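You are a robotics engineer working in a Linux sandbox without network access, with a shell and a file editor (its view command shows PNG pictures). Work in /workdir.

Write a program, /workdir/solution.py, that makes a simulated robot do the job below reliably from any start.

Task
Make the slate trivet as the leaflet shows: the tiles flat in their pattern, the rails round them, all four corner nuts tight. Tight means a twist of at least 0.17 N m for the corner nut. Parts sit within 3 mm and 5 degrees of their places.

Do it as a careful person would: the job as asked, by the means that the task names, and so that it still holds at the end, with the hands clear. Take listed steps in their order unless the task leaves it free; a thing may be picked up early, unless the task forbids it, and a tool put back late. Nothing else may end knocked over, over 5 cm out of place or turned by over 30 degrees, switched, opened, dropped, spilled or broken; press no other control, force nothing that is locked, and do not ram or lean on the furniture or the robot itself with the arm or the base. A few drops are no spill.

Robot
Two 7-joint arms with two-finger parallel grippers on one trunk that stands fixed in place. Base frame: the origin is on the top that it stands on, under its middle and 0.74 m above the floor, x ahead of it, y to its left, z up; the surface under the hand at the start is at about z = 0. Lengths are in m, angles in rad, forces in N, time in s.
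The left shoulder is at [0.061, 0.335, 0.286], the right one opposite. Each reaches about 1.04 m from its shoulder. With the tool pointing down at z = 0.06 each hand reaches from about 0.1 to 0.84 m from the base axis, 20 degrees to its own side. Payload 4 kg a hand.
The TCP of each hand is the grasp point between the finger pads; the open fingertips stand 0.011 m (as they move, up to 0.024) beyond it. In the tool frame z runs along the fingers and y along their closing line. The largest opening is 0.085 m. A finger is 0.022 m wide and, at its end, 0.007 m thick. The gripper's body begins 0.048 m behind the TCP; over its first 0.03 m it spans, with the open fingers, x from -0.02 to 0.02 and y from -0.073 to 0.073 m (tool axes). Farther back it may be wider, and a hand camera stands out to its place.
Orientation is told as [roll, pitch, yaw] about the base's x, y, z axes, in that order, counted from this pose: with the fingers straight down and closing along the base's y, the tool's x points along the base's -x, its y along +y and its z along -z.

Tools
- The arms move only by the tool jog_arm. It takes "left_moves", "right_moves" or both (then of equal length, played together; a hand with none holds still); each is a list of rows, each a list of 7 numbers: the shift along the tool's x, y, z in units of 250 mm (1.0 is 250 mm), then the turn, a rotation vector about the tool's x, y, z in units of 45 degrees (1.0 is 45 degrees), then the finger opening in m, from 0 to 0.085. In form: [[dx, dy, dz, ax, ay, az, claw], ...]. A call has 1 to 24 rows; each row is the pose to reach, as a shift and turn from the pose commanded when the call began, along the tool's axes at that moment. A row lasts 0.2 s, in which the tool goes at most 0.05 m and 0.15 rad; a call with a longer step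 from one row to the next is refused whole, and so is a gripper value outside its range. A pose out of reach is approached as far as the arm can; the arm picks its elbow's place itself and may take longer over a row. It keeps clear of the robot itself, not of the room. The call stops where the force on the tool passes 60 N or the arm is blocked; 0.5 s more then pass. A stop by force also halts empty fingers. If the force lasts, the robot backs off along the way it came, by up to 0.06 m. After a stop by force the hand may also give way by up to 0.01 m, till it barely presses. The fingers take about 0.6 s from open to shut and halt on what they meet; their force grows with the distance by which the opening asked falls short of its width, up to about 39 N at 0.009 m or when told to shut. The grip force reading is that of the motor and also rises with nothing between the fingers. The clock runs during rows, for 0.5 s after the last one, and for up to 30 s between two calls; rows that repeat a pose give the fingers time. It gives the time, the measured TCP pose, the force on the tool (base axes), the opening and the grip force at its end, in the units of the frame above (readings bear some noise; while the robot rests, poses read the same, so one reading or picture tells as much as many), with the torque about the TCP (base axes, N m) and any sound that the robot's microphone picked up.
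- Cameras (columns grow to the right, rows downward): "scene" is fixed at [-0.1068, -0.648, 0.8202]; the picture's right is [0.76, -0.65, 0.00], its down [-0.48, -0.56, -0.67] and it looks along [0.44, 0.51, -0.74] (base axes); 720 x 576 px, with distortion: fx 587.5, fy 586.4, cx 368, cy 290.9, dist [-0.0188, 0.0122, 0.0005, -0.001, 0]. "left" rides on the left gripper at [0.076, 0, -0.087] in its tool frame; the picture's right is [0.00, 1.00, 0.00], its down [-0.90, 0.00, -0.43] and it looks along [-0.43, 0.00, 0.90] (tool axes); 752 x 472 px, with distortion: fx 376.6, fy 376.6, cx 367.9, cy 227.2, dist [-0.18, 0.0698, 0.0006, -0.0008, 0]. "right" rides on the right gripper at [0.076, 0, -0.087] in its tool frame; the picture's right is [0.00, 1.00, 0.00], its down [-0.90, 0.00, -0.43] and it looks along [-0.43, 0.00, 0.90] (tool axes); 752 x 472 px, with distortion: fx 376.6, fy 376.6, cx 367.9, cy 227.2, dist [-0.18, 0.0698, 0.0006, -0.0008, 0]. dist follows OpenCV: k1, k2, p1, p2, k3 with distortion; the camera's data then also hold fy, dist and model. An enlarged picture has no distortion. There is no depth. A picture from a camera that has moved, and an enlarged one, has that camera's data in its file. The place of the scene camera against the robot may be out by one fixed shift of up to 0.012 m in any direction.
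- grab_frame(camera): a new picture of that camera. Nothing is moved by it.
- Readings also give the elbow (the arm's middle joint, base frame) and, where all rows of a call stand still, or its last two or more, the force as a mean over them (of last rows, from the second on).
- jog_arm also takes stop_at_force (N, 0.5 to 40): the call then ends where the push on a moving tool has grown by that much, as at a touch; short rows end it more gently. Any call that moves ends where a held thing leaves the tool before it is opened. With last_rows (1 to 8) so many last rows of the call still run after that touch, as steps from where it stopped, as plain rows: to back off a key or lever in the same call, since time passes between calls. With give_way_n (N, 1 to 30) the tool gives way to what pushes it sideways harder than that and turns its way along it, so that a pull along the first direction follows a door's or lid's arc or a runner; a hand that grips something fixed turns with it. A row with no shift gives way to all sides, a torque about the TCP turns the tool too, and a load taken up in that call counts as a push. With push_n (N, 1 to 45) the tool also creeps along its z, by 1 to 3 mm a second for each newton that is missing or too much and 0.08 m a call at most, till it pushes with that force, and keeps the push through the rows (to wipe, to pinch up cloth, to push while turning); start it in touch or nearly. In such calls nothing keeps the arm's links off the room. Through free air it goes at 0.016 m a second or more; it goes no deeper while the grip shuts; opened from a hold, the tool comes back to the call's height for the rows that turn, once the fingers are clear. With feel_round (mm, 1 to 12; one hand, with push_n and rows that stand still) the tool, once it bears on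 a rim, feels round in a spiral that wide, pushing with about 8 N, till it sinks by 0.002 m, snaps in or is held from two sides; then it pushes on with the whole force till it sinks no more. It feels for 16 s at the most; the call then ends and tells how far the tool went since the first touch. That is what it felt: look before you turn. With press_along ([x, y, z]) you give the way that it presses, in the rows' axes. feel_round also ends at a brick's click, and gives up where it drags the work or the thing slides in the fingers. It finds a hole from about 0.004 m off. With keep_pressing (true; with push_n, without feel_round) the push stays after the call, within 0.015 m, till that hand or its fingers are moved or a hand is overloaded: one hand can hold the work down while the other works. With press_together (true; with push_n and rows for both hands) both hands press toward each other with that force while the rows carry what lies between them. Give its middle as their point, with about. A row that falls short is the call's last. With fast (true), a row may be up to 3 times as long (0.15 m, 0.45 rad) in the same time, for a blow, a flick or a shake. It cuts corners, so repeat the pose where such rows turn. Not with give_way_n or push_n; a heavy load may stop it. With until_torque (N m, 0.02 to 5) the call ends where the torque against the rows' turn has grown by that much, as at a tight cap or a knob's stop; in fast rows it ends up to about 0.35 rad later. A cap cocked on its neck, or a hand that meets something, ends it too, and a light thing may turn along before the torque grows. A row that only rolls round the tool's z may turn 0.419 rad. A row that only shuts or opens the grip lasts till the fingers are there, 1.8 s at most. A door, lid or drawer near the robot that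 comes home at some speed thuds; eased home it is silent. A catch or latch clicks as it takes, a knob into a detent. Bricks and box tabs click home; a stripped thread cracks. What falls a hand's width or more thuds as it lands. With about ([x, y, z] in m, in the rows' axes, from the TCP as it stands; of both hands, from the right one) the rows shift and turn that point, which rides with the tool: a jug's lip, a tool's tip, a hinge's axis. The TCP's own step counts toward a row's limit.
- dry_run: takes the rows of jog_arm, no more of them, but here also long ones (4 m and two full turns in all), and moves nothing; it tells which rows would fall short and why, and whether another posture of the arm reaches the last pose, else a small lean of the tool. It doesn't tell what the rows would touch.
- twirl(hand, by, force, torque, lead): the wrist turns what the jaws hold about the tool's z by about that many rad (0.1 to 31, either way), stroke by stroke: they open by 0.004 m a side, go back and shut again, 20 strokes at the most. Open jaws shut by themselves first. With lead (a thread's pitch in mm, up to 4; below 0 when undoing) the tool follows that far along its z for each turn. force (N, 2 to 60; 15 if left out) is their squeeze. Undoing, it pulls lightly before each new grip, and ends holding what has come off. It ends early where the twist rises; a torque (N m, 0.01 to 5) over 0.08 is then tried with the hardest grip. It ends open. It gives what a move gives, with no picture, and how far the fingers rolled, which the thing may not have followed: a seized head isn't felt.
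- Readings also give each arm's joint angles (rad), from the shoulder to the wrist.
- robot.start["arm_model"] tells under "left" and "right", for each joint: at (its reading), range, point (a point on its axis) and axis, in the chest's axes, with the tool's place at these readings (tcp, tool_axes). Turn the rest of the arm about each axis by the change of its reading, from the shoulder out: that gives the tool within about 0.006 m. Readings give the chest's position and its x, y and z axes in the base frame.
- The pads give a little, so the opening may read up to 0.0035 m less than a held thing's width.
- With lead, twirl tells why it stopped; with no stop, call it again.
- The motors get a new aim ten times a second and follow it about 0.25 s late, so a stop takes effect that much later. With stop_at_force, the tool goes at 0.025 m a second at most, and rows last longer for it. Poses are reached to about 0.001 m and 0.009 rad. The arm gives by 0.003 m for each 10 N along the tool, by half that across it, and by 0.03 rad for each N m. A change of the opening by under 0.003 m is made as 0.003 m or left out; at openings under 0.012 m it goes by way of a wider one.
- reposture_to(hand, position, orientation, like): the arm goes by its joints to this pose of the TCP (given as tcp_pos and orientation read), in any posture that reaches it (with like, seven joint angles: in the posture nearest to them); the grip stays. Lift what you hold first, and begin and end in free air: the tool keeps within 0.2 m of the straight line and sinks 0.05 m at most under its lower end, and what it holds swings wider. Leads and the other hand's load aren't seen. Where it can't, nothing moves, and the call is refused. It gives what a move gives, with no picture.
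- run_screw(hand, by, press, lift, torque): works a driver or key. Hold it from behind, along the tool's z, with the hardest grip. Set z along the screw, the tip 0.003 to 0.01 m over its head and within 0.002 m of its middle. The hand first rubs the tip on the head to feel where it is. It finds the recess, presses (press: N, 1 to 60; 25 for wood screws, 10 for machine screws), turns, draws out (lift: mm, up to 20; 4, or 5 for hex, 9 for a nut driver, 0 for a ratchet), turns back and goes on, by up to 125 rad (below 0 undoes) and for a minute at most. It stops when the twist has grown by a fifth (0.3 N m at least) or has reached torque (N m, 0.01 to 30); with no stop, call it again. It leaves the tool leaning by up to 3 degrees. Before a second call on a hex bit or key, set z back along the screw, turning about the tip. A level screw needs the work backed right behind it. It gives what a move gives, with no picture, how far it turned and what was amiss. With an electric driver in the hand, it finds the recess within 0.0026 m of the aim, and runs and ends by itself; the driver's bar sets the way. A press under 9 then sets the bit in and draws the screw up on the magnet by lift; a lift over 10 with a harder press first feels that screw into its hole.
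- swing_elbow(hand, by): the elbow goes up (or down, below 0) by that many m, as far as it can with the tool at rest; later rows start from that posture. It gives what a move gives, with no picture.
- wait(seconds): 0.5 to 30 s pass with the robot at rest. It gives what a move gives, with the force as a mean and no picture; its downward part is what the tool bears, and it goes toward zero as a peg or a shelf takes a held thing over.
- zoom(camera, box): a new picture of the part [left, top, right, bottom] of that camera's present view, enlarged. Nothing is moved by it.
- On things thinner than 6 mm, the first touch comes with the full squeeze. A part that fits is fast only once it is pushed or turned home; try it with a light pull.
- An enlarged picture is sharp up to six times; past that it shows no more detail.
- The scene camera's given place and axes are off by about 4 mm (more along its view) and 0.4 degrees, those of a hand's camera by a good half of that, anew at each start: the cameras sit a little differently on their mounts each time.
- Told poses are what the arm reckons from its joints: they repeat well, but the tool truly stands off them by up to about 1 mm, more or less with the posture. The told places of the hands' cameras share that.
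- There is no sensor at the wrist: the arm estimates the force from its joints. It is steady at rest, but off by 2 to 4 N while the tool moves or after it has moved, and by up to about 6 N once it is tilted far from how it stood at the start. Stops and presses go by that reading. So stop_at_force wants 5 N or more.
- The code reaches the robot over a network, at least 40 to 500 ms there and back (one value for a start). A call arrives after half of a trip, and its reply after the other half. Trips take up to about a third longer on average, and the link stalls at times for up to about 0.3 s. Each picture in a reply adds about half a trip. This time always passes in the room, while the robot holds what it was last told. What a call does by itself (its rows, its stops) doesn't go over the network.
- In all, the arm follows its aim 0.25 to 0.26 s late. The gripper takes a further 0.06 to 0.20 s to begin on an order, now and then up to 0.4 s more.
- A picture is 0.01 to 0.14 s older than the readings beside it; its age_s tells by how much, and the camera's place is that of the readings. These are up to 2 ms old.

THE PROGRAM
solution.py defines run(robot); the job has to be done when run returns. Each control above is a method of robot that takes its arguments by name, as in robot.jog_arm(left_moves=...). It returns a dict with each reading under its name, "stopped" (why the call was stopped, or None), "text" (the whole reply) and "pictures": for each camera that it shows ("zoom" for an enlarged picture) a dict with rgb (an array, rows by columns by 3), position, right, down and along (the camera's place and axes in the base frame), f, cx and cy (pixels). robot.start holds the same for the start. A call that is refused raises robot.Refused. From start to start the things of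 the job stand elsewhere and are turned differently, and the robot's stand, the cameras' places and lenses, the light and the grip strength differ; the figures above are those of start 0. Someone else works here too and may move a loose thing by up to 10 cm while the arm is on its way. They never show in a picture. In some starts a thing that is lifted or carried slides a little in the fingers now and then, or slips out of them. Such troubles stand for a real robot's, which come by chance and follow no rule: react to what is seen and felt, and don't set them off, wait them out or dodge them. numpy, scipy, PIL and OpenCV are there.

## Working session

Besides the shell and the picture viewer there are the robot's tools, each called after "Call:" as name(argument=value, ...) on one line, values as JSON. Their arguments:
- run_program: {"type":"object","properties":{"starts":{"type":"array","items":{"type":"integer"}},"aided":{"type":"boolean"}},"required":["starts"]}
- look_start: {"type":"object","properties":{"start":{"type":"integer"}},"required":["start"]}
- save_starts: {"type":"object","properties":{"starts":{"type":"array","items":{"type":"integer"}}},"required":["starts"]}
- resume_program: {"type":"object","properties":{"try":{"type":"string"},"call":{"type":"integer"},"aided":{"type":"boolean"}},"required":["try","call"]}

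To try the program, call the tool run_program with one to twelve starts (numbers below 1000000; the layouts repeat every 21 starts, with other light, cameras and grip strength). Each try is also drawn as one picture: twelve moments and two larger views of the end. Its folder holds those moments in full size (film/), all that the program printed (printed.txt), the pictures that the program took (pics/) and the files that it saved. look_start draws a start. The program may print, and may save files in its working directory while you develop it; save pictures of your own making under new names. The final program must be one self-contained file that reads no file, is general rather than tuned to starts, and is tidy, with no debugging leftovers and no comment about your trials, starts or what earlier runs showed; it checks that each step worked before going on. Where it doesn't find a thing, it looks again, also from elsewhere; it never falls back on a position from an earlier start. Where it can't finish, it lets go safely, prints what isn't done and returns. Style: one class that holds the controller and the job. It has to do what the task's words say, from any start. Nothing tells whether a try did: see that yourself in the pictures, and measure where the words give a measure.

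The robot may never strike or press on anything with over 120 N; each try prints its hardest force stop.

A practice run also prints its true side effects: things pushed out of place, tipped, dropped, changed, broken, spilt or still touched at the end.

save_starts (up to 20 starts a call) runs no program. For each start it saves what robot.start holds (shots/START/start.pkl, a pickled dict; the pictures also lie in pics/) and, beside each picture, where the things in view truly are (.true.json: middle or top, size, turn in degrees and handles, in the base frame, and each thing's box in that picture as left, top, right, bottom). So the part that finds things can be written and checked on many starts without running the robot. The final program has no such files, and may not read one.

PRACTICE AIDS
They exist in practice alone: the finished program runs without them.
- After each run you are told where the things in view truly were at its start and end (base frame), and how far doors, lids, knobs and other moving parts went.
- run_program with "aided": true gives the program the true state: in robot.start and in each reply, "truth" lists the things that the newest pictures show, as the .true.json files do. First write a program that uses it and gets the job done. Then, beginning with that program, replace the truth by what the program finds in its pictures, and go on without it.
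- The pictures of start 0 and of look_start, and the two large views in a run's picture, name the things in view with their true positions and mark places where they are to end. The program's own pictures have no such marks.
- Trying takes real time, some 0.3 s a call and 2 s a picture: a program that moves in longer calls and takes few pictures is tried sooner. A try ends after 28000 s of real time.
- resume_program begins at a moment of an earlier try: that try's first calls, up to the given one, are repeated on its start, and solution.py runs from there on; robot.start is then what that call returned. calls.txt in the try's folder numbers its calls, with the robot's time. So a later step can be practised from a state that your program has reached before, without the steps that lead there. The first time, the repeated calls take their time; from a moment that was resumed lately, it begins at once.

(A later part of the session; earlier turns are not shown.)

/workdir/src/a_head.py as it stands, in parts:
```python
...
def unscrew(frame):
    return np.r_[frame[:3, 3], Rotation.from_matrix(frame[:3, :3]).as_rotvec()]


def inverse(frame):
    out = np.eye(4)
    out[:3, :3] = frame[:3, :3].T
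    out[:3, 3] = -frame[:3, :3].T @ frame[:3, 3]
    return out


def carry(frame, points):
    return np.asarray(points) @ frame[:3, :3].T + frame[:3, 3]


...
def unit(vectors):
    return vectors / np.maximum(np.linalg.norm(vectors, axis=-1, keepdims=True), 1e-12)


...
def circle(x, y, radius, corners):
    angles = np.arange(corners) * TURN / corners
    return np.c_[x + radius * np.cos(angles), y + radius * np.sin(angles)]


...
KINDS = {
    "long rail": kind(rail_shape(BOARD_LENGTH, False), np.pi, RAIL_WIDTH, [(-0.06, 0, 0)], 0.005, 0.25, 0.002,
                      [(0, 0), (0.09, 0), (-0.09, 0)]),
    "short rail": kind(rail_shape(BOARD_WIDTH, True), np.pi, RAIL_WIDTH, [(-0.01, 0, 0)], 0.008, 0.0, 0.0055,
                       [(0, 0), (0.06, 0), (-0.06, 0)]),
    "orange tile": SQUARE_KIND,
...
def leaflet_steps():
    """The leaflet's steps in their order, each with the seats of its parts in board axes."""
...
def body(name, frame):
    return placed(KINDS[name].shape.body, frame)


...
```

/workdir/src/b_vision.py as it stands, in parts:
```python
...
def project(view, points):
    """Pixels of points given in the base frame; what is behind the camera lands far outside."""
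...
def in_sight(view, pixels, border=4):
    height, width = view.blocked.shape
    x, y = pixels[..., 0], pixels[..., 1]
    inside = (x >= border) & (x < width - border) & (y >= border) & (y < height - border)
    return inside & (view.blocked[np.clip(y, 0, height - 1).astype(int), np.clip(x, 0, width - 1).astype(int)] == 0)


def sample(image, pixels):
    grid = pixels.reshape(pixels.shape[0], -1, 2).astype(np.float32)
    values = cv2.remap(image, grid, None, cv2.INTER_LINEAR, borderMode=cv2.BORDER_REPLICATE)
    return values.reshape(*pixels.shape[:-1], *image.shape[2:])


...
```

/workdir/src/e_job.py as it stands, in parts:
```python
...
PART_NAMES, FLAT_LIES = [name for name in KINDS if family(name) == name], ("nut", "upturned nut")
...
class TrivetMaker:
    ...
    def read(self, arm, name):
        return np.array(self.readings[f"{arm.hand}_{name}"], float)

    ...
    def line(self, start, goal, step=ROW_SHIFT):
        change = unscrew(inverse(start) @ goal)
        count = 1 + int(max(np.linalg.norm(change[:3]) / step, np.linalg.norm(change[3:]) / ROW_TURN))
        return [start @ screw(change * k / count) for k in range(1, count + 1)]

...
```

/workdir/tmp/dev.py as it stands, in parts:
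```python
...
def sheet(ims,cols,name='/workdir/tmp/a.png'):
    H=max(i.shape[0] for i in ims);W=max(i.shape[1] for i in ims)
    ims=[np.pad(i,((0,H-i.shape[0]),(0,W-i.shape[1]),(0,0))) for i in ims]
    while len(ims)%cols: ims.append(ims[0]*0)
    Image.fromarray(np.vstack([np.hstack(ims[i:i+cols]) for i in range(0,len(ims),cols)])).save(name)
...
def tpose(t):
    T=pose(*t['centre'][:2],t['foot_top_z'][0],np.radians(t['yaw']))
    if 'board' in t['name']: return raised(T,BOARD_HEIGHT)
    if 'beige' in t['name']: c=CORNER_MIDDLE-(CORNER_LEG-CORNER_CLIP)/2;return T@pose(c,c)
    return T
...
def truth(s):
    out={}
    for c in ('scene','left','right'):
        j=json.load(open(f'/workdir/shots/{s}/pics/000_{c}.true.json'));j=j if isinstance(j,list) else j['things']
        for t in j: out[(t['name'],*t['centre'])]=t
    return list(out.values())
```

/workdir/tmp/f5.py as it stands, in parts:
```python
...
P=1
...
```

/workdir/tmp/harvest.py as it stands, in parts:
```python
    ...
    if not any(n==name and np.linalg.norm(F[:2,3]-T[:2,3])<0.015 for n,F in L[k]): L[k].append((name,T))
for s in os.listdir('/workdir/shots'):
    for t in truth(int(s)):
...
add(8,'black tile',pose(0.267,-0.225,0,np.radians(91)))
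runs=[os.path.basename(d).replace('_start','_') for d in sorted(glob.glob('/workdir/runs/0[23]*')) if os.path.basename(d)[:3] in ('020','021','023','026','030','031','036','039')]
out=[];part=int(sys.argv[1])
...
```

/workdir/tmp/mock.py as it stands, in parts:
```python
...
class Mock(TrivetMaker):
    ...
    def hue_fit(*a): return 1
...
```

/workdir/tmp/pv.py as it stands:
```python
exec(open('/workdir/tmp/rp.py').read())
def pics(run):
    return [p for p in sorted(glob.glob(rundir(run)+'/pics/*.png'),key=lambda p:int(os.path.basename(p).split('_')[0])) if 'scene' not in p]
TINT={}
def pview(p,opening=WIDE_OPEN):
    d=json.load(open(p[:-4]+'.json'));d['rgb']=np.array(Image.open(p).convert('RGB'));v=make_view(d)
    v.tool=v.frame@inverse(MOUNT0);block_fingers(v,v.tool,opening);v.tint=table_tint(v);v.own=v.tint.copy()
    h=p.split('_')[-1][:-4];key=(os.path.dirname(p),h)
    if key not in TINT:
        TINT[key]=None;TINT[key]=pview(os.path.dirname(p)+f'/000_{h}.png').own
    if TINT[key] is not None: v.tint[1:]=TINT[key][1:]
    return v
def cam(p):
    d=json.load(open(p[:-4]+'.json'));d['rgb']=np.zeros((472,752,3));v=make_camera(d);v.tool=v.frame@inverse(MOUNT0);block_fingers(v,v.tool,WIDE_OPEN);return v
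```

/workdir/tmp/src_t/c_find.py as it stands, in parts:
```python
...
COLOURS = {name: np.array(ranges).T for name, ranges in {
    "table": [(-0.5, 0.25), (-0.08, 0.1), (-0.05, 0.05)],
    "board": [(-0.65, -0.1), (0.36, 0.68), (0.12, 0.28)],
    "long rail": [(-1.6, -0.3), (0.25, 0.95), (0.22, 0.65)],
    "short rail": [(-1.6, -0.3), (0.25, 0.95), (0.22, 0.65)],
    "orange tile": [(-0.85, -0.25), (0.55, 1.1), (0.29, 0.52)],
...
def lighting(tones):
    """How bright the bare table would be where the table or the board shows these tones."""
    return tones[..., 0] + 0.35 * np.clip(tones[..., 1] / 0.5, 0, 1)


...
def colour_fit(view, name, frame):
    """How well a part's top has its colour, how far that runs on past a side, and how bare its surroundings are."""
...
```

```bash
cd /workdir && export OMP_NUM_THREADS=1 OPENBLAS_NUM_THREADS=1 && cat > tmp/feat.py <<'E'
exec(open('/workdir/tmp/pv.py').read())
part=int(sys.argv[1]);H=pickle.load(open(f'/workdir/tmp/harvest{part}.pkl','rb'));cur=None
for o in H:
    if o['file']!=cur: cur=o['file'];v=pview(cur)
    model=KINDS[o['name']].shape;outline,normals=model.outline,model.body.normals[:-2,:2];mid=(outline+np.roll(outline,-1,0))/2
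    def at(points,z):
        px=project(v,carry(o['frame'],np.c_[points,np.full(len(points),z)]));return sample(v.tones,px[None])[0]-v.tint,in_sight(v,px)
    o['ring']={d:at(np.vstack([p+d*normals for p in (outline,mid)]),0) for d in (0.014,0.024,0.036,0.05)}
    o['top']=at(np.vstack([f*p for p in (outline,mid) for f in (0.45,0.6,0.75)]),model.top)
    o['beyond']=[at(mid+0.008*normals,z) for z in (0,model.top)]
    o['side']=at(mid,model.top/2)[0];o['facing']=(unit(carry(inverse(o['frame']),o['eye'])-np.c_[mid,0*mid[:,0]])[:,:2]*normals).sum(1)
    o['old']=colour_fit(v,o['name'],o['frame']);o['tint']=v.tint;o['own']=v.own
pickle.dump(H,open(f'/workdir/tmp/feat{part}.pkl','wb'))
E
(python tmp/feat.py 0 & python tmp/feat.py 1; wait); cat > tmp/fa.py <<'E'
exec(open('/workdir/tmp/pv.py').read())
H=pickle.load(open('tmp/feat0.pkl','rb'))+pickle.load(open('tmp/feat1.pkl','rb'))
def white_old(o):
    ring=np.vstack([o['ring'][d][0][o['ring'][d][1]] for d in (0.014,0.024)])
    return np.array([np.percentile(lighting(ring),70),0,0]),ring
def white_new(o):
    ring=np.vstack([o['ring'][d][0][o['ring'][d][1]] for d in (0.014,0.024)])
    level=np.percentile(lighting(ring),70)
    lit=ring[(np.abs(ring[:,1])<0.22)&(ring[:,0]>level-0.15)]
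    return np.r_[level,np.median(np.vstack([lit,np.zeros((2,3))]),0)[1:]],ring
E
cat > tmp/t7.py <<'E'
exec(open('tmp/fa.py').read())
print(len(H))
for name in PART_NAMES:
    S=[o for o in H if o['name']==name and o['share']>0.9]
    print(name,len(S),COLOURS[name].T.tolist())
    for f in (white_old,white_new):
        A=np.array([np.median(o['top'][0],0)-f(o)[0] for o in S])
        print('  ',f.__name__,*[np.percentile(A[:,k],(0,0.5,2,50,98,99.5,100)).round(2) for k in range(3)])
W=np.array([white_new(o)[0] for o in H]);print(*[np.percentile(W[:,k],(0,0.5,2,50,98,99.5,100)).round(2) for k in range(3)])
import matplotlib;
E
python tmp/t7.py
```

```text
8247
long rail 267 [[-1.6, -0.3], [0.25, 0.95], [0.22, 0.65]]
   white_old [-1.26 -1.21 -1.12 -0.79 -0.35 -0.33 -0.3 ] [0.12 0.13 0.16 0.54 0.77 0.79 0.81] [0.13 0.13 0.15 0.39 0.49 0.51 0.51]
   white_new [-1.26 -1.21 -1.12 -0.79 -0.35 -0.33 -0.3 ] [0.15 0.16 0.18 0.56 0.76 0.78 0.79] [0.13 0.14 0.16 0.39 0.49 0.5  0.51]
short rail 602 [[-1.6, -0.3], [0.25, 0.95], [0.22, 0.65]]
   white_old [-1.41 -1.19 -1.12 -0.94 -0.52 -0.28 -0.14] [0.08 0.13 0.25 0.72 0.84 0.86 0.88] [0.11 0.13 0.21 0.48 0.53 0.54 0.55]
   white_new [-1.41 -1.19 -1.12 -0.94 -0.52 -0.28 -0.14] [0.09 0.15 0.27 0.72 0.85 0.86 0.86] [0.1  0.14 0.22 0.48 0.53 0.54 0.54]
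orange tile 503 [[-0.85, -0.25], [0.55, 1.1], [0.29, 0.52]]
   white_old [-0.9  -0.84 -0.75 -0.54 -0.29 -0.11 -0.04] [0.01 0.11 0.33 0.74 0.92 0.95 0.97] [0.03 0.1  0.22 0.38 0.45 0.47 0.48]
   white_new [-0.9  -0.84 -0.75 -0.54 -0.29 -0.11 -0.04] [0.04 0.14 0.34 0.74 0.9  0.92 0.94] [0.03 0.11 0.22 0.38 0.44 0.45 0.47]
green tile 580 [[-1.2, -0.15], [-0.2, 0.05], [-0.35, -0.11]]
   white_old [-1.53 -0.92 -0.84 -0.59 -0.35 -0.22  0.04] [-0.19 -0.15 -0.12 -0.08 -0.    0.02  0.04] [-0.28 -0.26 -0.25 -0.21 -0.12  0.01  0.03]
   white_new [-1.53 -0.92 -0.84 -0.59 -0.35 -0.22  0.04] [-0.11 -0.11 -0.1  -0.08 -0.02 -0.01  0.05] [-0.26 -0.26 -0.25 -0.2  -0.11  0.02  0.02]
beige tile 1079 [[-0.6, 0.05], [0.14, 0.31], [0.02, 0.13]]
   white_old [-0.65 -0.43 -0.35 -0.2  -0.12 -0.08  0.02] [0.   0.08 0.11 0.23 0.32 0.34 0.36] [0.01 0.02 0.04 0.08 0.11 0.13 0.15]
   white_new [-0.65 -0.43 -0.35 -0.2  -0.12 -0.08  0.02] [0.04 0.13 0.15 0.22 0.27 0.28 0.3 ] [0.02 0.05 0.05 0.08 0.1  0.1  0.11]
grey tile 703 [[-0.62, -0.2], [-0.18, -0.045], [-0.05, 0.03]]
   white_old [-1.35 -0.64 -0.55 -0.39 -0.21 -0.15 -0.12] [-0.16 -0.13 -0.11 -0.07 -0.01  0.01  0.04] [-0.05 -0.04 -0.03 -0.01  0.02  0.02  0.02]
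   white_new [-1.35 -0.64 -0.55 -0.39 -0.21 -0.15 -0.12] [-0.14 -0.1  -0.09 -0.06 -0.02 -0.01  0.05] [-0.04 -0.03 -0.02 -0.01  0.01  0.02  0.02]
black tile 568 [[-2.2, -0.72], [-0.15, 0.08], [-0.05, 0.07]]
   white_old [-1.64 -1.55 -1.48 -1.13 -0.6  -0.53 -0.44] [-0.19 -0.16 -0.11 -0.03  0.04  0.11  0.24] [-0.08 -0.06 -0.05  0.    0.04  0.07  0.11]
   white_new [-1.64 -1.55 -1.48 -1.13 -0.6  -0.53 -0.44] [-0.11 -0.1  -0.09 -0.03  0.02  0.09  0.21] [-0.04 -0.04 -0.03  0.    0.03  0.05  0.1 ]
nut 3326 [[-1.7, 0.5], [0.3, 1.5], [-0.05, 0.38]]
   white_old [-1.78 -1.56 -1.36 -0.76  0.31  0.44  0.52] [-0.25 -0.15 -0.06  0.93  1.11  1.14  1.2 ] [-0.15 -0.09 -0.07  0.23  0.38  0.4   0.45]
   white_new [-1.78 -1.56 -1.36 -0.76  0.31  0.44  0.52] [-0.23 -0.14 -0.03  0.93  1.09  1.12  1.2 ] [-0.13 -0.08 -0.06  0.24  0.38  0.39  0.46]
[-1.77 -0.59 -0.29 -0.    0.16  0.22  0.35] [-0.13 -0.1  -0.07 -0.    0.05  0.08  0.14] [-0.05 -0.05 -0.03  0.    0.02  0.03  0.13]Traceback (most recent call last):
  File "/workdir/tmp/t7.py", line 10, in <module>
    import matplotlib;
    ^^^^^^^^^^^^^^^^^
ModuleNotFoundError: No module named 'matplotlib'
```

```bash
cd /workdir && export OMP_NUM_THREADS=1 OPENBLAS_NUM_THREADS=1 && cat > tmp/t7.py <<'E'
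exec(open('tmp/fa.py').read())
import collections
G=collections.defaultdict(list)
for o in H:
    if o['name'][:4] in('blac','grey') and o['share']>0.85:
        w=white_new(o)[0];o['v']=np.median(o['top'][0],0)-w;o['w']=w;G[o['run'],o['id'],o['name']].append(o)
for name in ('black tile','grey tile'):
    rows=[(k,np.array([o['v'][0] for o in v])) for k,v in G.items() if k[2]==name]
    print(name,len(rows))
    for k,v in sorted(rows,key=lambda r:-r[1].max() if name[0]=='b' else r[1].min())[:14]: print('  ',k[:2],v.round(2)[:24])
S=[o for v in G.values() for o in v]
ims=[]
for o in sorted([o for o in S if o['name'][0]=='b'],key=lambda o:-o['v'][0])[:16]+sorted([o for o in S if o['name'][0]=='g'],key=lambda o:o['v'][0])[:16]:
    v=pview(o['file']);u=project(v,o['frame'][:3,3]).astype(int);im=np.pad(v.rgb.astype(np.uint8),((100,100),(100,100),(0,0)))[u[1]:u[1]+200,u[0]:u[0]+200].copy()
    cv2.putText(im,'%s %s'%(o['run'],os.path.basename(o['file'])[:5]),(3,14),0,0.5,(255,0,255));cv2.putText(im,'%.2f %.2f w%.2f'%(*o['v'][:2],o['w'][0]),(3,194),0,0.5,(255,0,255));ims.append(im)
sheet(ims,8)
E
python tmp/t7.py
```

```text
black tile 122
   ('039_110', 12) [-0.92 -0.98 -1.04 -0.89 -1.14 -1.07 -1.12 -0.  ]
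   ('036_51', 19) [-1.04 -1.62 -1.43 -1.58 -1.37 -0.44 -1.32]
   ('039_106', 15) [-1.25 -1.12 -1.2  -0.54 -1.51 -0.53 -1.64 -0.53 -1.2  -0.54 -1.58 -0.52 -1.33 -0.56 -1.03 -0.86]
   ('039_113', 15) [-0.93 -0.96 -0.81 -1.01 -0.6  -1.01 -0.6  -1.04 -0.6  -0.6  -0.67 -0.6  -0.98 -0.61]
   ('030_27', 12) [-0.61 -0.94 -0.86 -1.03 -0.81 -0.75 -0.91 -0.95 -0.91]
   ('021_4', 12) [-0.63 -1.01 -0.82]
   ('039_113', 12) [-0.87 -0.8  -0.86 -0.64 -0.77]
   ('023_23', 12) [-0.65 -0.93 -0.71 -0.7 ]
   ('036_54', 12) [-1.25 -1.31 -1.14 -0.67 -0.84 -1.23]
   ('021_15', 12) [-0.81 -0.71 -0.67 -1.29 -0.73 -1.15 -1.  ]
   ('036_44', 19) [-0.97 -0.9  -0.67]
   ('031_40', 16) [-0.87 -0.96 -0.71 -0.67 -0.78 -1.2 ]
   ('020_3', 12) [-0.68 -0.92 -0.84 -1.07 -1.02]
   ('036_51', 12) [-1.18 -0.99 -1.27 -1.12 -1.09 -1.26 -1.12 -1.18 -1.11 -0.99 -0.97 -0.98 -0.98 -0.96 -0.96 -0.97 -0.93 -0.97 -0.98 -1.05 -0.96 -0.98 -1.2  -1.19]
grey tile 125
   ('039_113', 13) [-0.27 -0.32 -0.29 -0.38 -0.24 -0.34 -0.28 -0.32 -0.26 -0.33 -0.31 -0.31 -0.27 -0.29 -0.31 -0.4  -0.36 -0.35 -0.34 -0.32 -1.35 -0.37 -0.3  -0.26]
   ('031_53', 13) [-0.5  -0.68 -0.54 -0.51 -0.54 -0.46]
   ('026_26', 13) [-0.25 -0.24 -0.25 -0.29 -0.42 -0.31 -0.41 -0.42 -0.68]
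   ('026_32', 13) [-0.47 -0.67 -0.5  -0.47 -0.49]
   ('039_112', 14) [-0.51 -0.39 -0.6  -0.49 -0.57]
   ('021_4', 13) [-0.41 -0.39 -0.58 -0.43 -0.44 -0.4  -0.45 -0.41 -0.36 -0.42 -0.44 -0.42 -0.39 -0.37 -0.39 -0.28 -0.4  -0.36 -0.4  -0.33 -0.42 -0.46 -0.27 -0.38]
   ('039_107', 13) [-0.57 -0.55 -0.5  -0.56 -0.49 -0.57 -0.52]
   ('039_113', 14) [-0.54 -0.57 -0.54 -0.42 -0.53 -0.43 -0.45 -0.51 -0.54 -0.45 -0.55 -0.45 -0.55 -0.45 -0.54 -0.42 -0.42 -0.45 -0.51 -0.52 -0.42 -0.37 -0.47 -0.52]
   ('026_41', 10) [-0.35 -0.5  -0.51 -0.57]
   ('026_34', 13) [-0.36 -0.54 -0.47 -0.54 -0.56]
   ('026_39', 15) [-0.55 -0.55 -0.48 -0.44 -0.5 ]
   ('026_39', 13) [-0.51 -0.42 -0.49 -0.55]
   ('036_44', 14) [-0.31 -0.32 -0.55]
   ('039_116', 13) [-0.48 -0.54 -0.49 -0.55]
```

View /workdir/tmp/a.png

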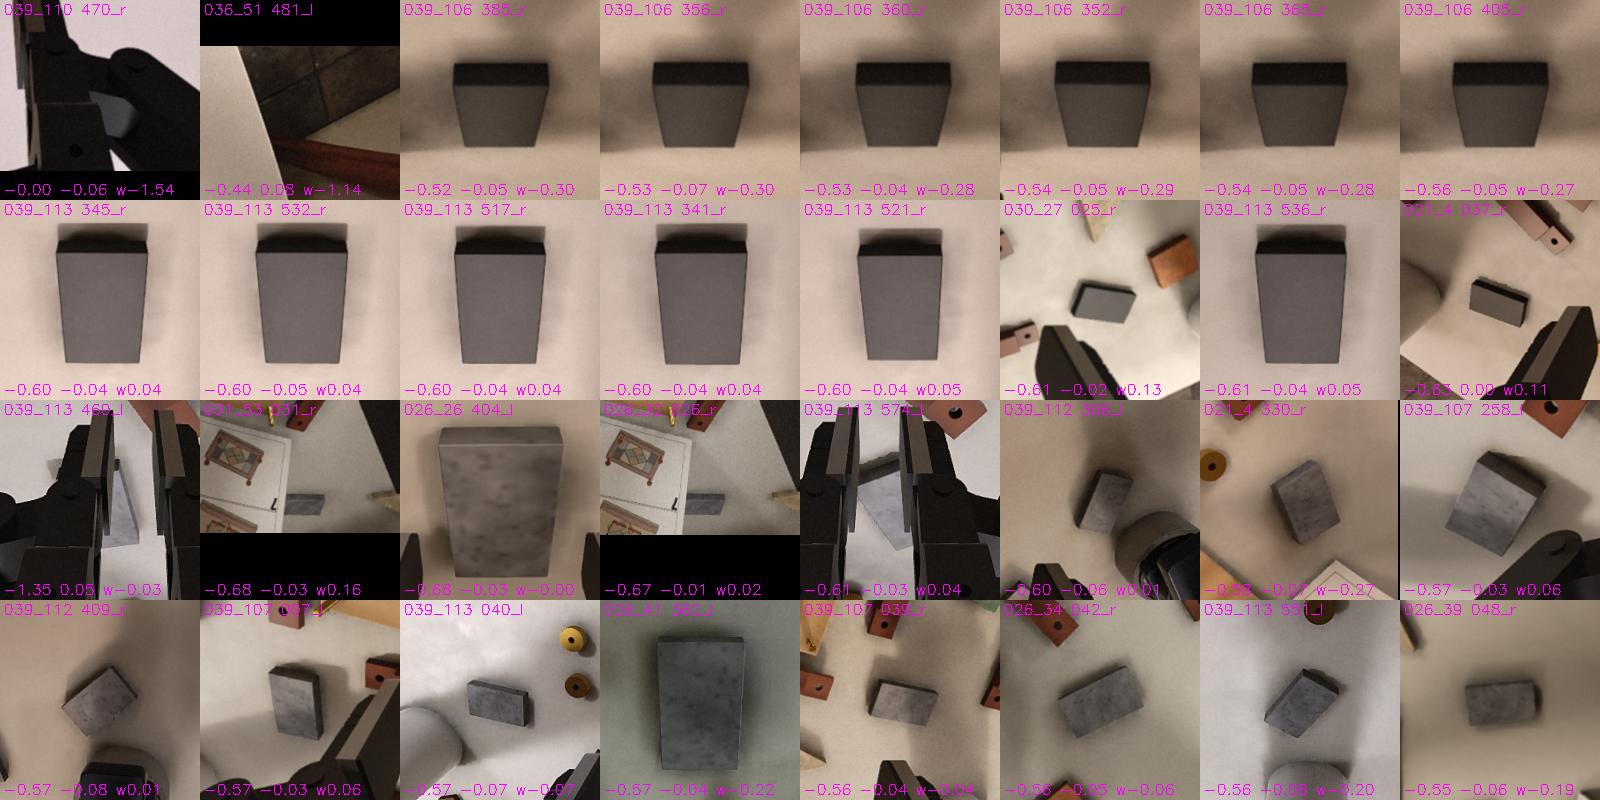

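```bash
cd /workdir && export OMP_NUM_THREADS=1 OPENBLAS_NUM_THREADS=1 && cat > tmp/t8.py <<'E'
exec(open('tmp/fa.py').read())
S=[o for o in H if o['name'][:4] in('blac','grey') and o['share']>0.85];cur=None;out=[]
grid=np.dstack(np.meshgrid(np.arange(-0.016,0.0161,0.0005),np.arange(-0.029,0.0291,0.0005),[0.012]))
for o in S:
    if o['file']!=cur: cur=o['file'];v=pview(cur)
    w=white_new(o)[0];o['v']=np.median(o['top'][0],0)-w;o['w']=w
    o['patch']=sample(v.tones,project(v,carry(o['frame'],grid)))[...,0]
    o['d']=np.linalg.norm(o['eye']-o['frame'][:3,3])
pickle.dump(S,open('tmp/ends.pkl','wb'))
E
python tmp/t8.py; cat > tmp/t9.py <<'E'
exec(open('/workdir/tmp/pv.py').read())
S=[o for o in pickle.load(open('tmp/ends.pkl','rb')) if o['w'][0]>-0.9]
im=np.full((600,1500,3),255,np.uint8)
for k,(a,b) in enumerate(((2,5),(3,6),None and 0 or (0,0))):
    for o in S:
        if a: t=np.median(np.abs(ndimage.gaussian_filter(o['patch'],a)-ndimage.gaussian_filter(o['patch'],b)));y=590-int(t*30000)
        else: t=o['side'][o['facing'].argmax(),0]-o['w'][0];y=int(-t*250)
        x=500*k+int((o['v'][0]+1.7)*290)
        cv2.circle(im,(x,y),2 if o['d']>0.3 else 3,(255,0,0) if o['name'][0]=='b' else (0,120,255),-1 if o['d']<0.3 else 1)
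    for v in (-1.5,-1,-0.7,-0.5): cv2.line(im,(500*k+int((v+1.7)*290),0),(500*k+int((v+1.7)*290),600),(200,200,200))
    for y in (290,440,590,250,500): cv2.line(im,(500*k,y),(500*k+20,y),(0,0,0))
Image.fromarray(im).save('tmp/a.png')
E
python tmp/t9.py
```

```text
(no output)
```

View /workdir/tmp/a.png

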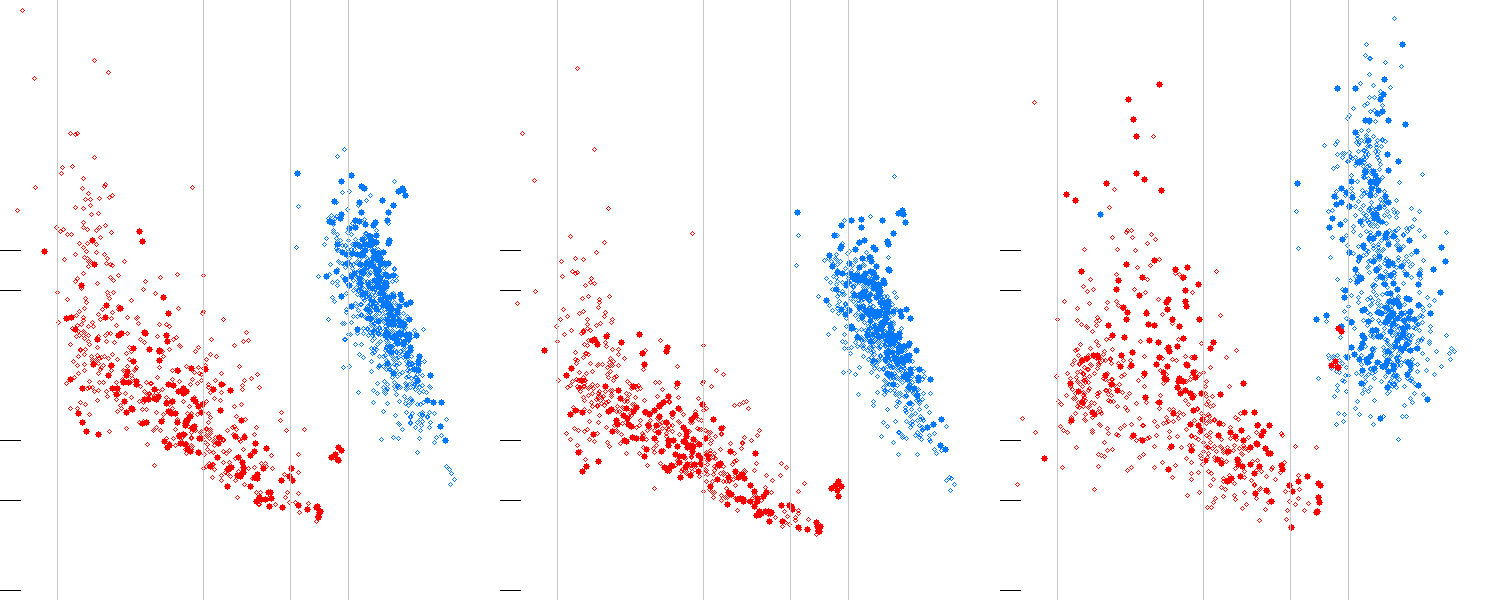

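```bash
cd /workdir && export OMP_NUM_THREADS=1 OPENBLAS_NUM_THREADS=1 && cat > tmp/harvest2.py <<'E'
exec(open('/workdir/tmp/pv.py').read())
B={}
for s in os.listdir('/workdir/shots'):
    for t in truth(int(s)):
        if 'board' in t['name']: B[int(s)%21]=tpose(t)
runs=[os.path.basename(d).replace('_start','_') for d in sorted(glob.glob('/workdir/runs/0[23]*')) if os.path.basename(d)[:3] in ('023','026','030','031','036','039')]
seats=[s for s in sum(leaflet_steps(),[]) if s.name.endswith('tile')]
out=[];part=int(sys.argv[1])
for run in runs[part::2]:
    k=int(run.split('_')[1])%21
    if k not in B: continue
    b=B[k];last={};n0=len(out);P=pics(run)
    for p in P[len(P)//4:]:
        c=cam(p);h=p[-8:]
        if c.frame[2,3]>0.26 or (h in last and np.abs(unscrew(inverse(last[h])@c.frame)/np.repeat([0.04,0.3],3)).max()<1): continue
        last[h]=c.frame
        todo=[(i,s) for i,s in enumerate(seats) if in_sight(c,project(c,body(s.name,b@s.place).corners)).all() and np.linalg.norm((b@s.place-c.frame)[:3,3])<0.24]
        if not todo: continue
        v=pview(p)
        for i,s in todo:
            T=b@s.place;model=KINDS[s.name].shape
            ring=np.vstack([model.outline,(model.outline+np.roll(model.outline,-1,0))/2])
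            pts=np.vstack([np.c_[f*ring,np.full(len(ring),model.top)] for f in (0.45,0.6,0.75)])
            out.append(dict(run=run,file=p,id=i,name=s.name,frame=T,top=sample(v.tones,project(v,carry(T,pts))[None])[0]-v.tint,own=v.own-v.tint,hue=hue_fit(v,s.name,T)))
    pickle.dump(out,open(f'/workdir/tmp/onb{part}.pkl','wb'))
E
(python tmp/harvest2.py 0 & python tmp/harvest2.py 1; wait); cat > tmp/t9.py <<'E'
exec(open('/workdir/tmp/pv.py').read())
import collections
S=pickle.load(open('tmp/onb0.pkl','rb'))+pickle.load(open('tmp/onb1.pkl','rb'))
G=collections.defaultdict(list)
for o in S: G[o['run'],o['id']].append(o)
K=collections.defaultdict(list)
for k,v in G.items():
    first=next((i for i,o in enumerate(v) if o['hue']>0.8),None)
    if first is not None: K[v[0]['name']]+=[o for o in v[first+1:] if o['top'][:,0].std()<0.2]
for n,v in K.items():
    A=np.array([np.median(o['top'],0) for o in v]);h=np.array([o['hue'] for o in v])
    print(n,len(v),COLOURS[n].T[1:].tolist(),*[np.percentile(A[:,k],(0.5,2,10,50,90,98,99.5)).round(2) for k in (1,2)],'hue<.8 %.3f <.5 %.3f'%((h<0.8).mean(),(h<0.5).mean()))
    print('   ',collections.Counter(o['run'] for o in v if o['hue']<0.6).most_common(8))
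E
python tmp/t9.py
```

```text
orange tile 1247 [[0.55, 1.1], [0.29, 0.52]] [-0.08  0.41  0.54  0.71  0.86  0.9   0.92] [-0.16  0.25  0.31  0.37  0.42  0.44  0.46] hue<.8 0.025 <.5 0.009
    [('039_109', 2), ('026_26', 1), ('030_22', 1), ('030_25', 1), ('039_111', 1), ('030_27', 1), ('030_31', 1), ('036_44', 1)]
green tile 967 [[-0.2, 0.05], [-0.35, -0.11]] [-0.12 -0.11 -0.11 -0.09 -0.05 -0.02 -0.01] [-0.25 -0.25 -0.24 -0.21 -0.17 -0.14 -0.12] hue<.8 0.014 <.5 0.000
    []
beige tile 1084 [[0.14, 0.31], [0.02, 0.13]] [0.13 0.14 0.16 0.2  0.24 0.28 0.3 ] [0.04 0.05 0.06 0.07 0.08 0.1  0.11] hue<.8 0.002 <.5 0.000
    [('030_25', 1)]
black tile 525 [[-0.15, 0.08], [-0.05, 0.07]] [-0.09 -0.08 -0.07 -0.03  0.01  0.05  0.06] [-0.03 -0.02 -0.01  0.    0.02  0.04  0.04] hue<.8 0.008 <.5 0.000
    []
grey tile 392 [[-0.18, -0.045], [-0.05, 0.03]] [-0.1  -0.1  -0.09 -0.08 -0.04 -0.02  0.  ] [-0.03 -0.03 -0.02 -0.01  0.    0.01  0.02] hue<.8 0.059 <.5 0.013
    [('039_107', 2), ('031_47', 2), ('039_115', 1), ('031_35', 1)]
```

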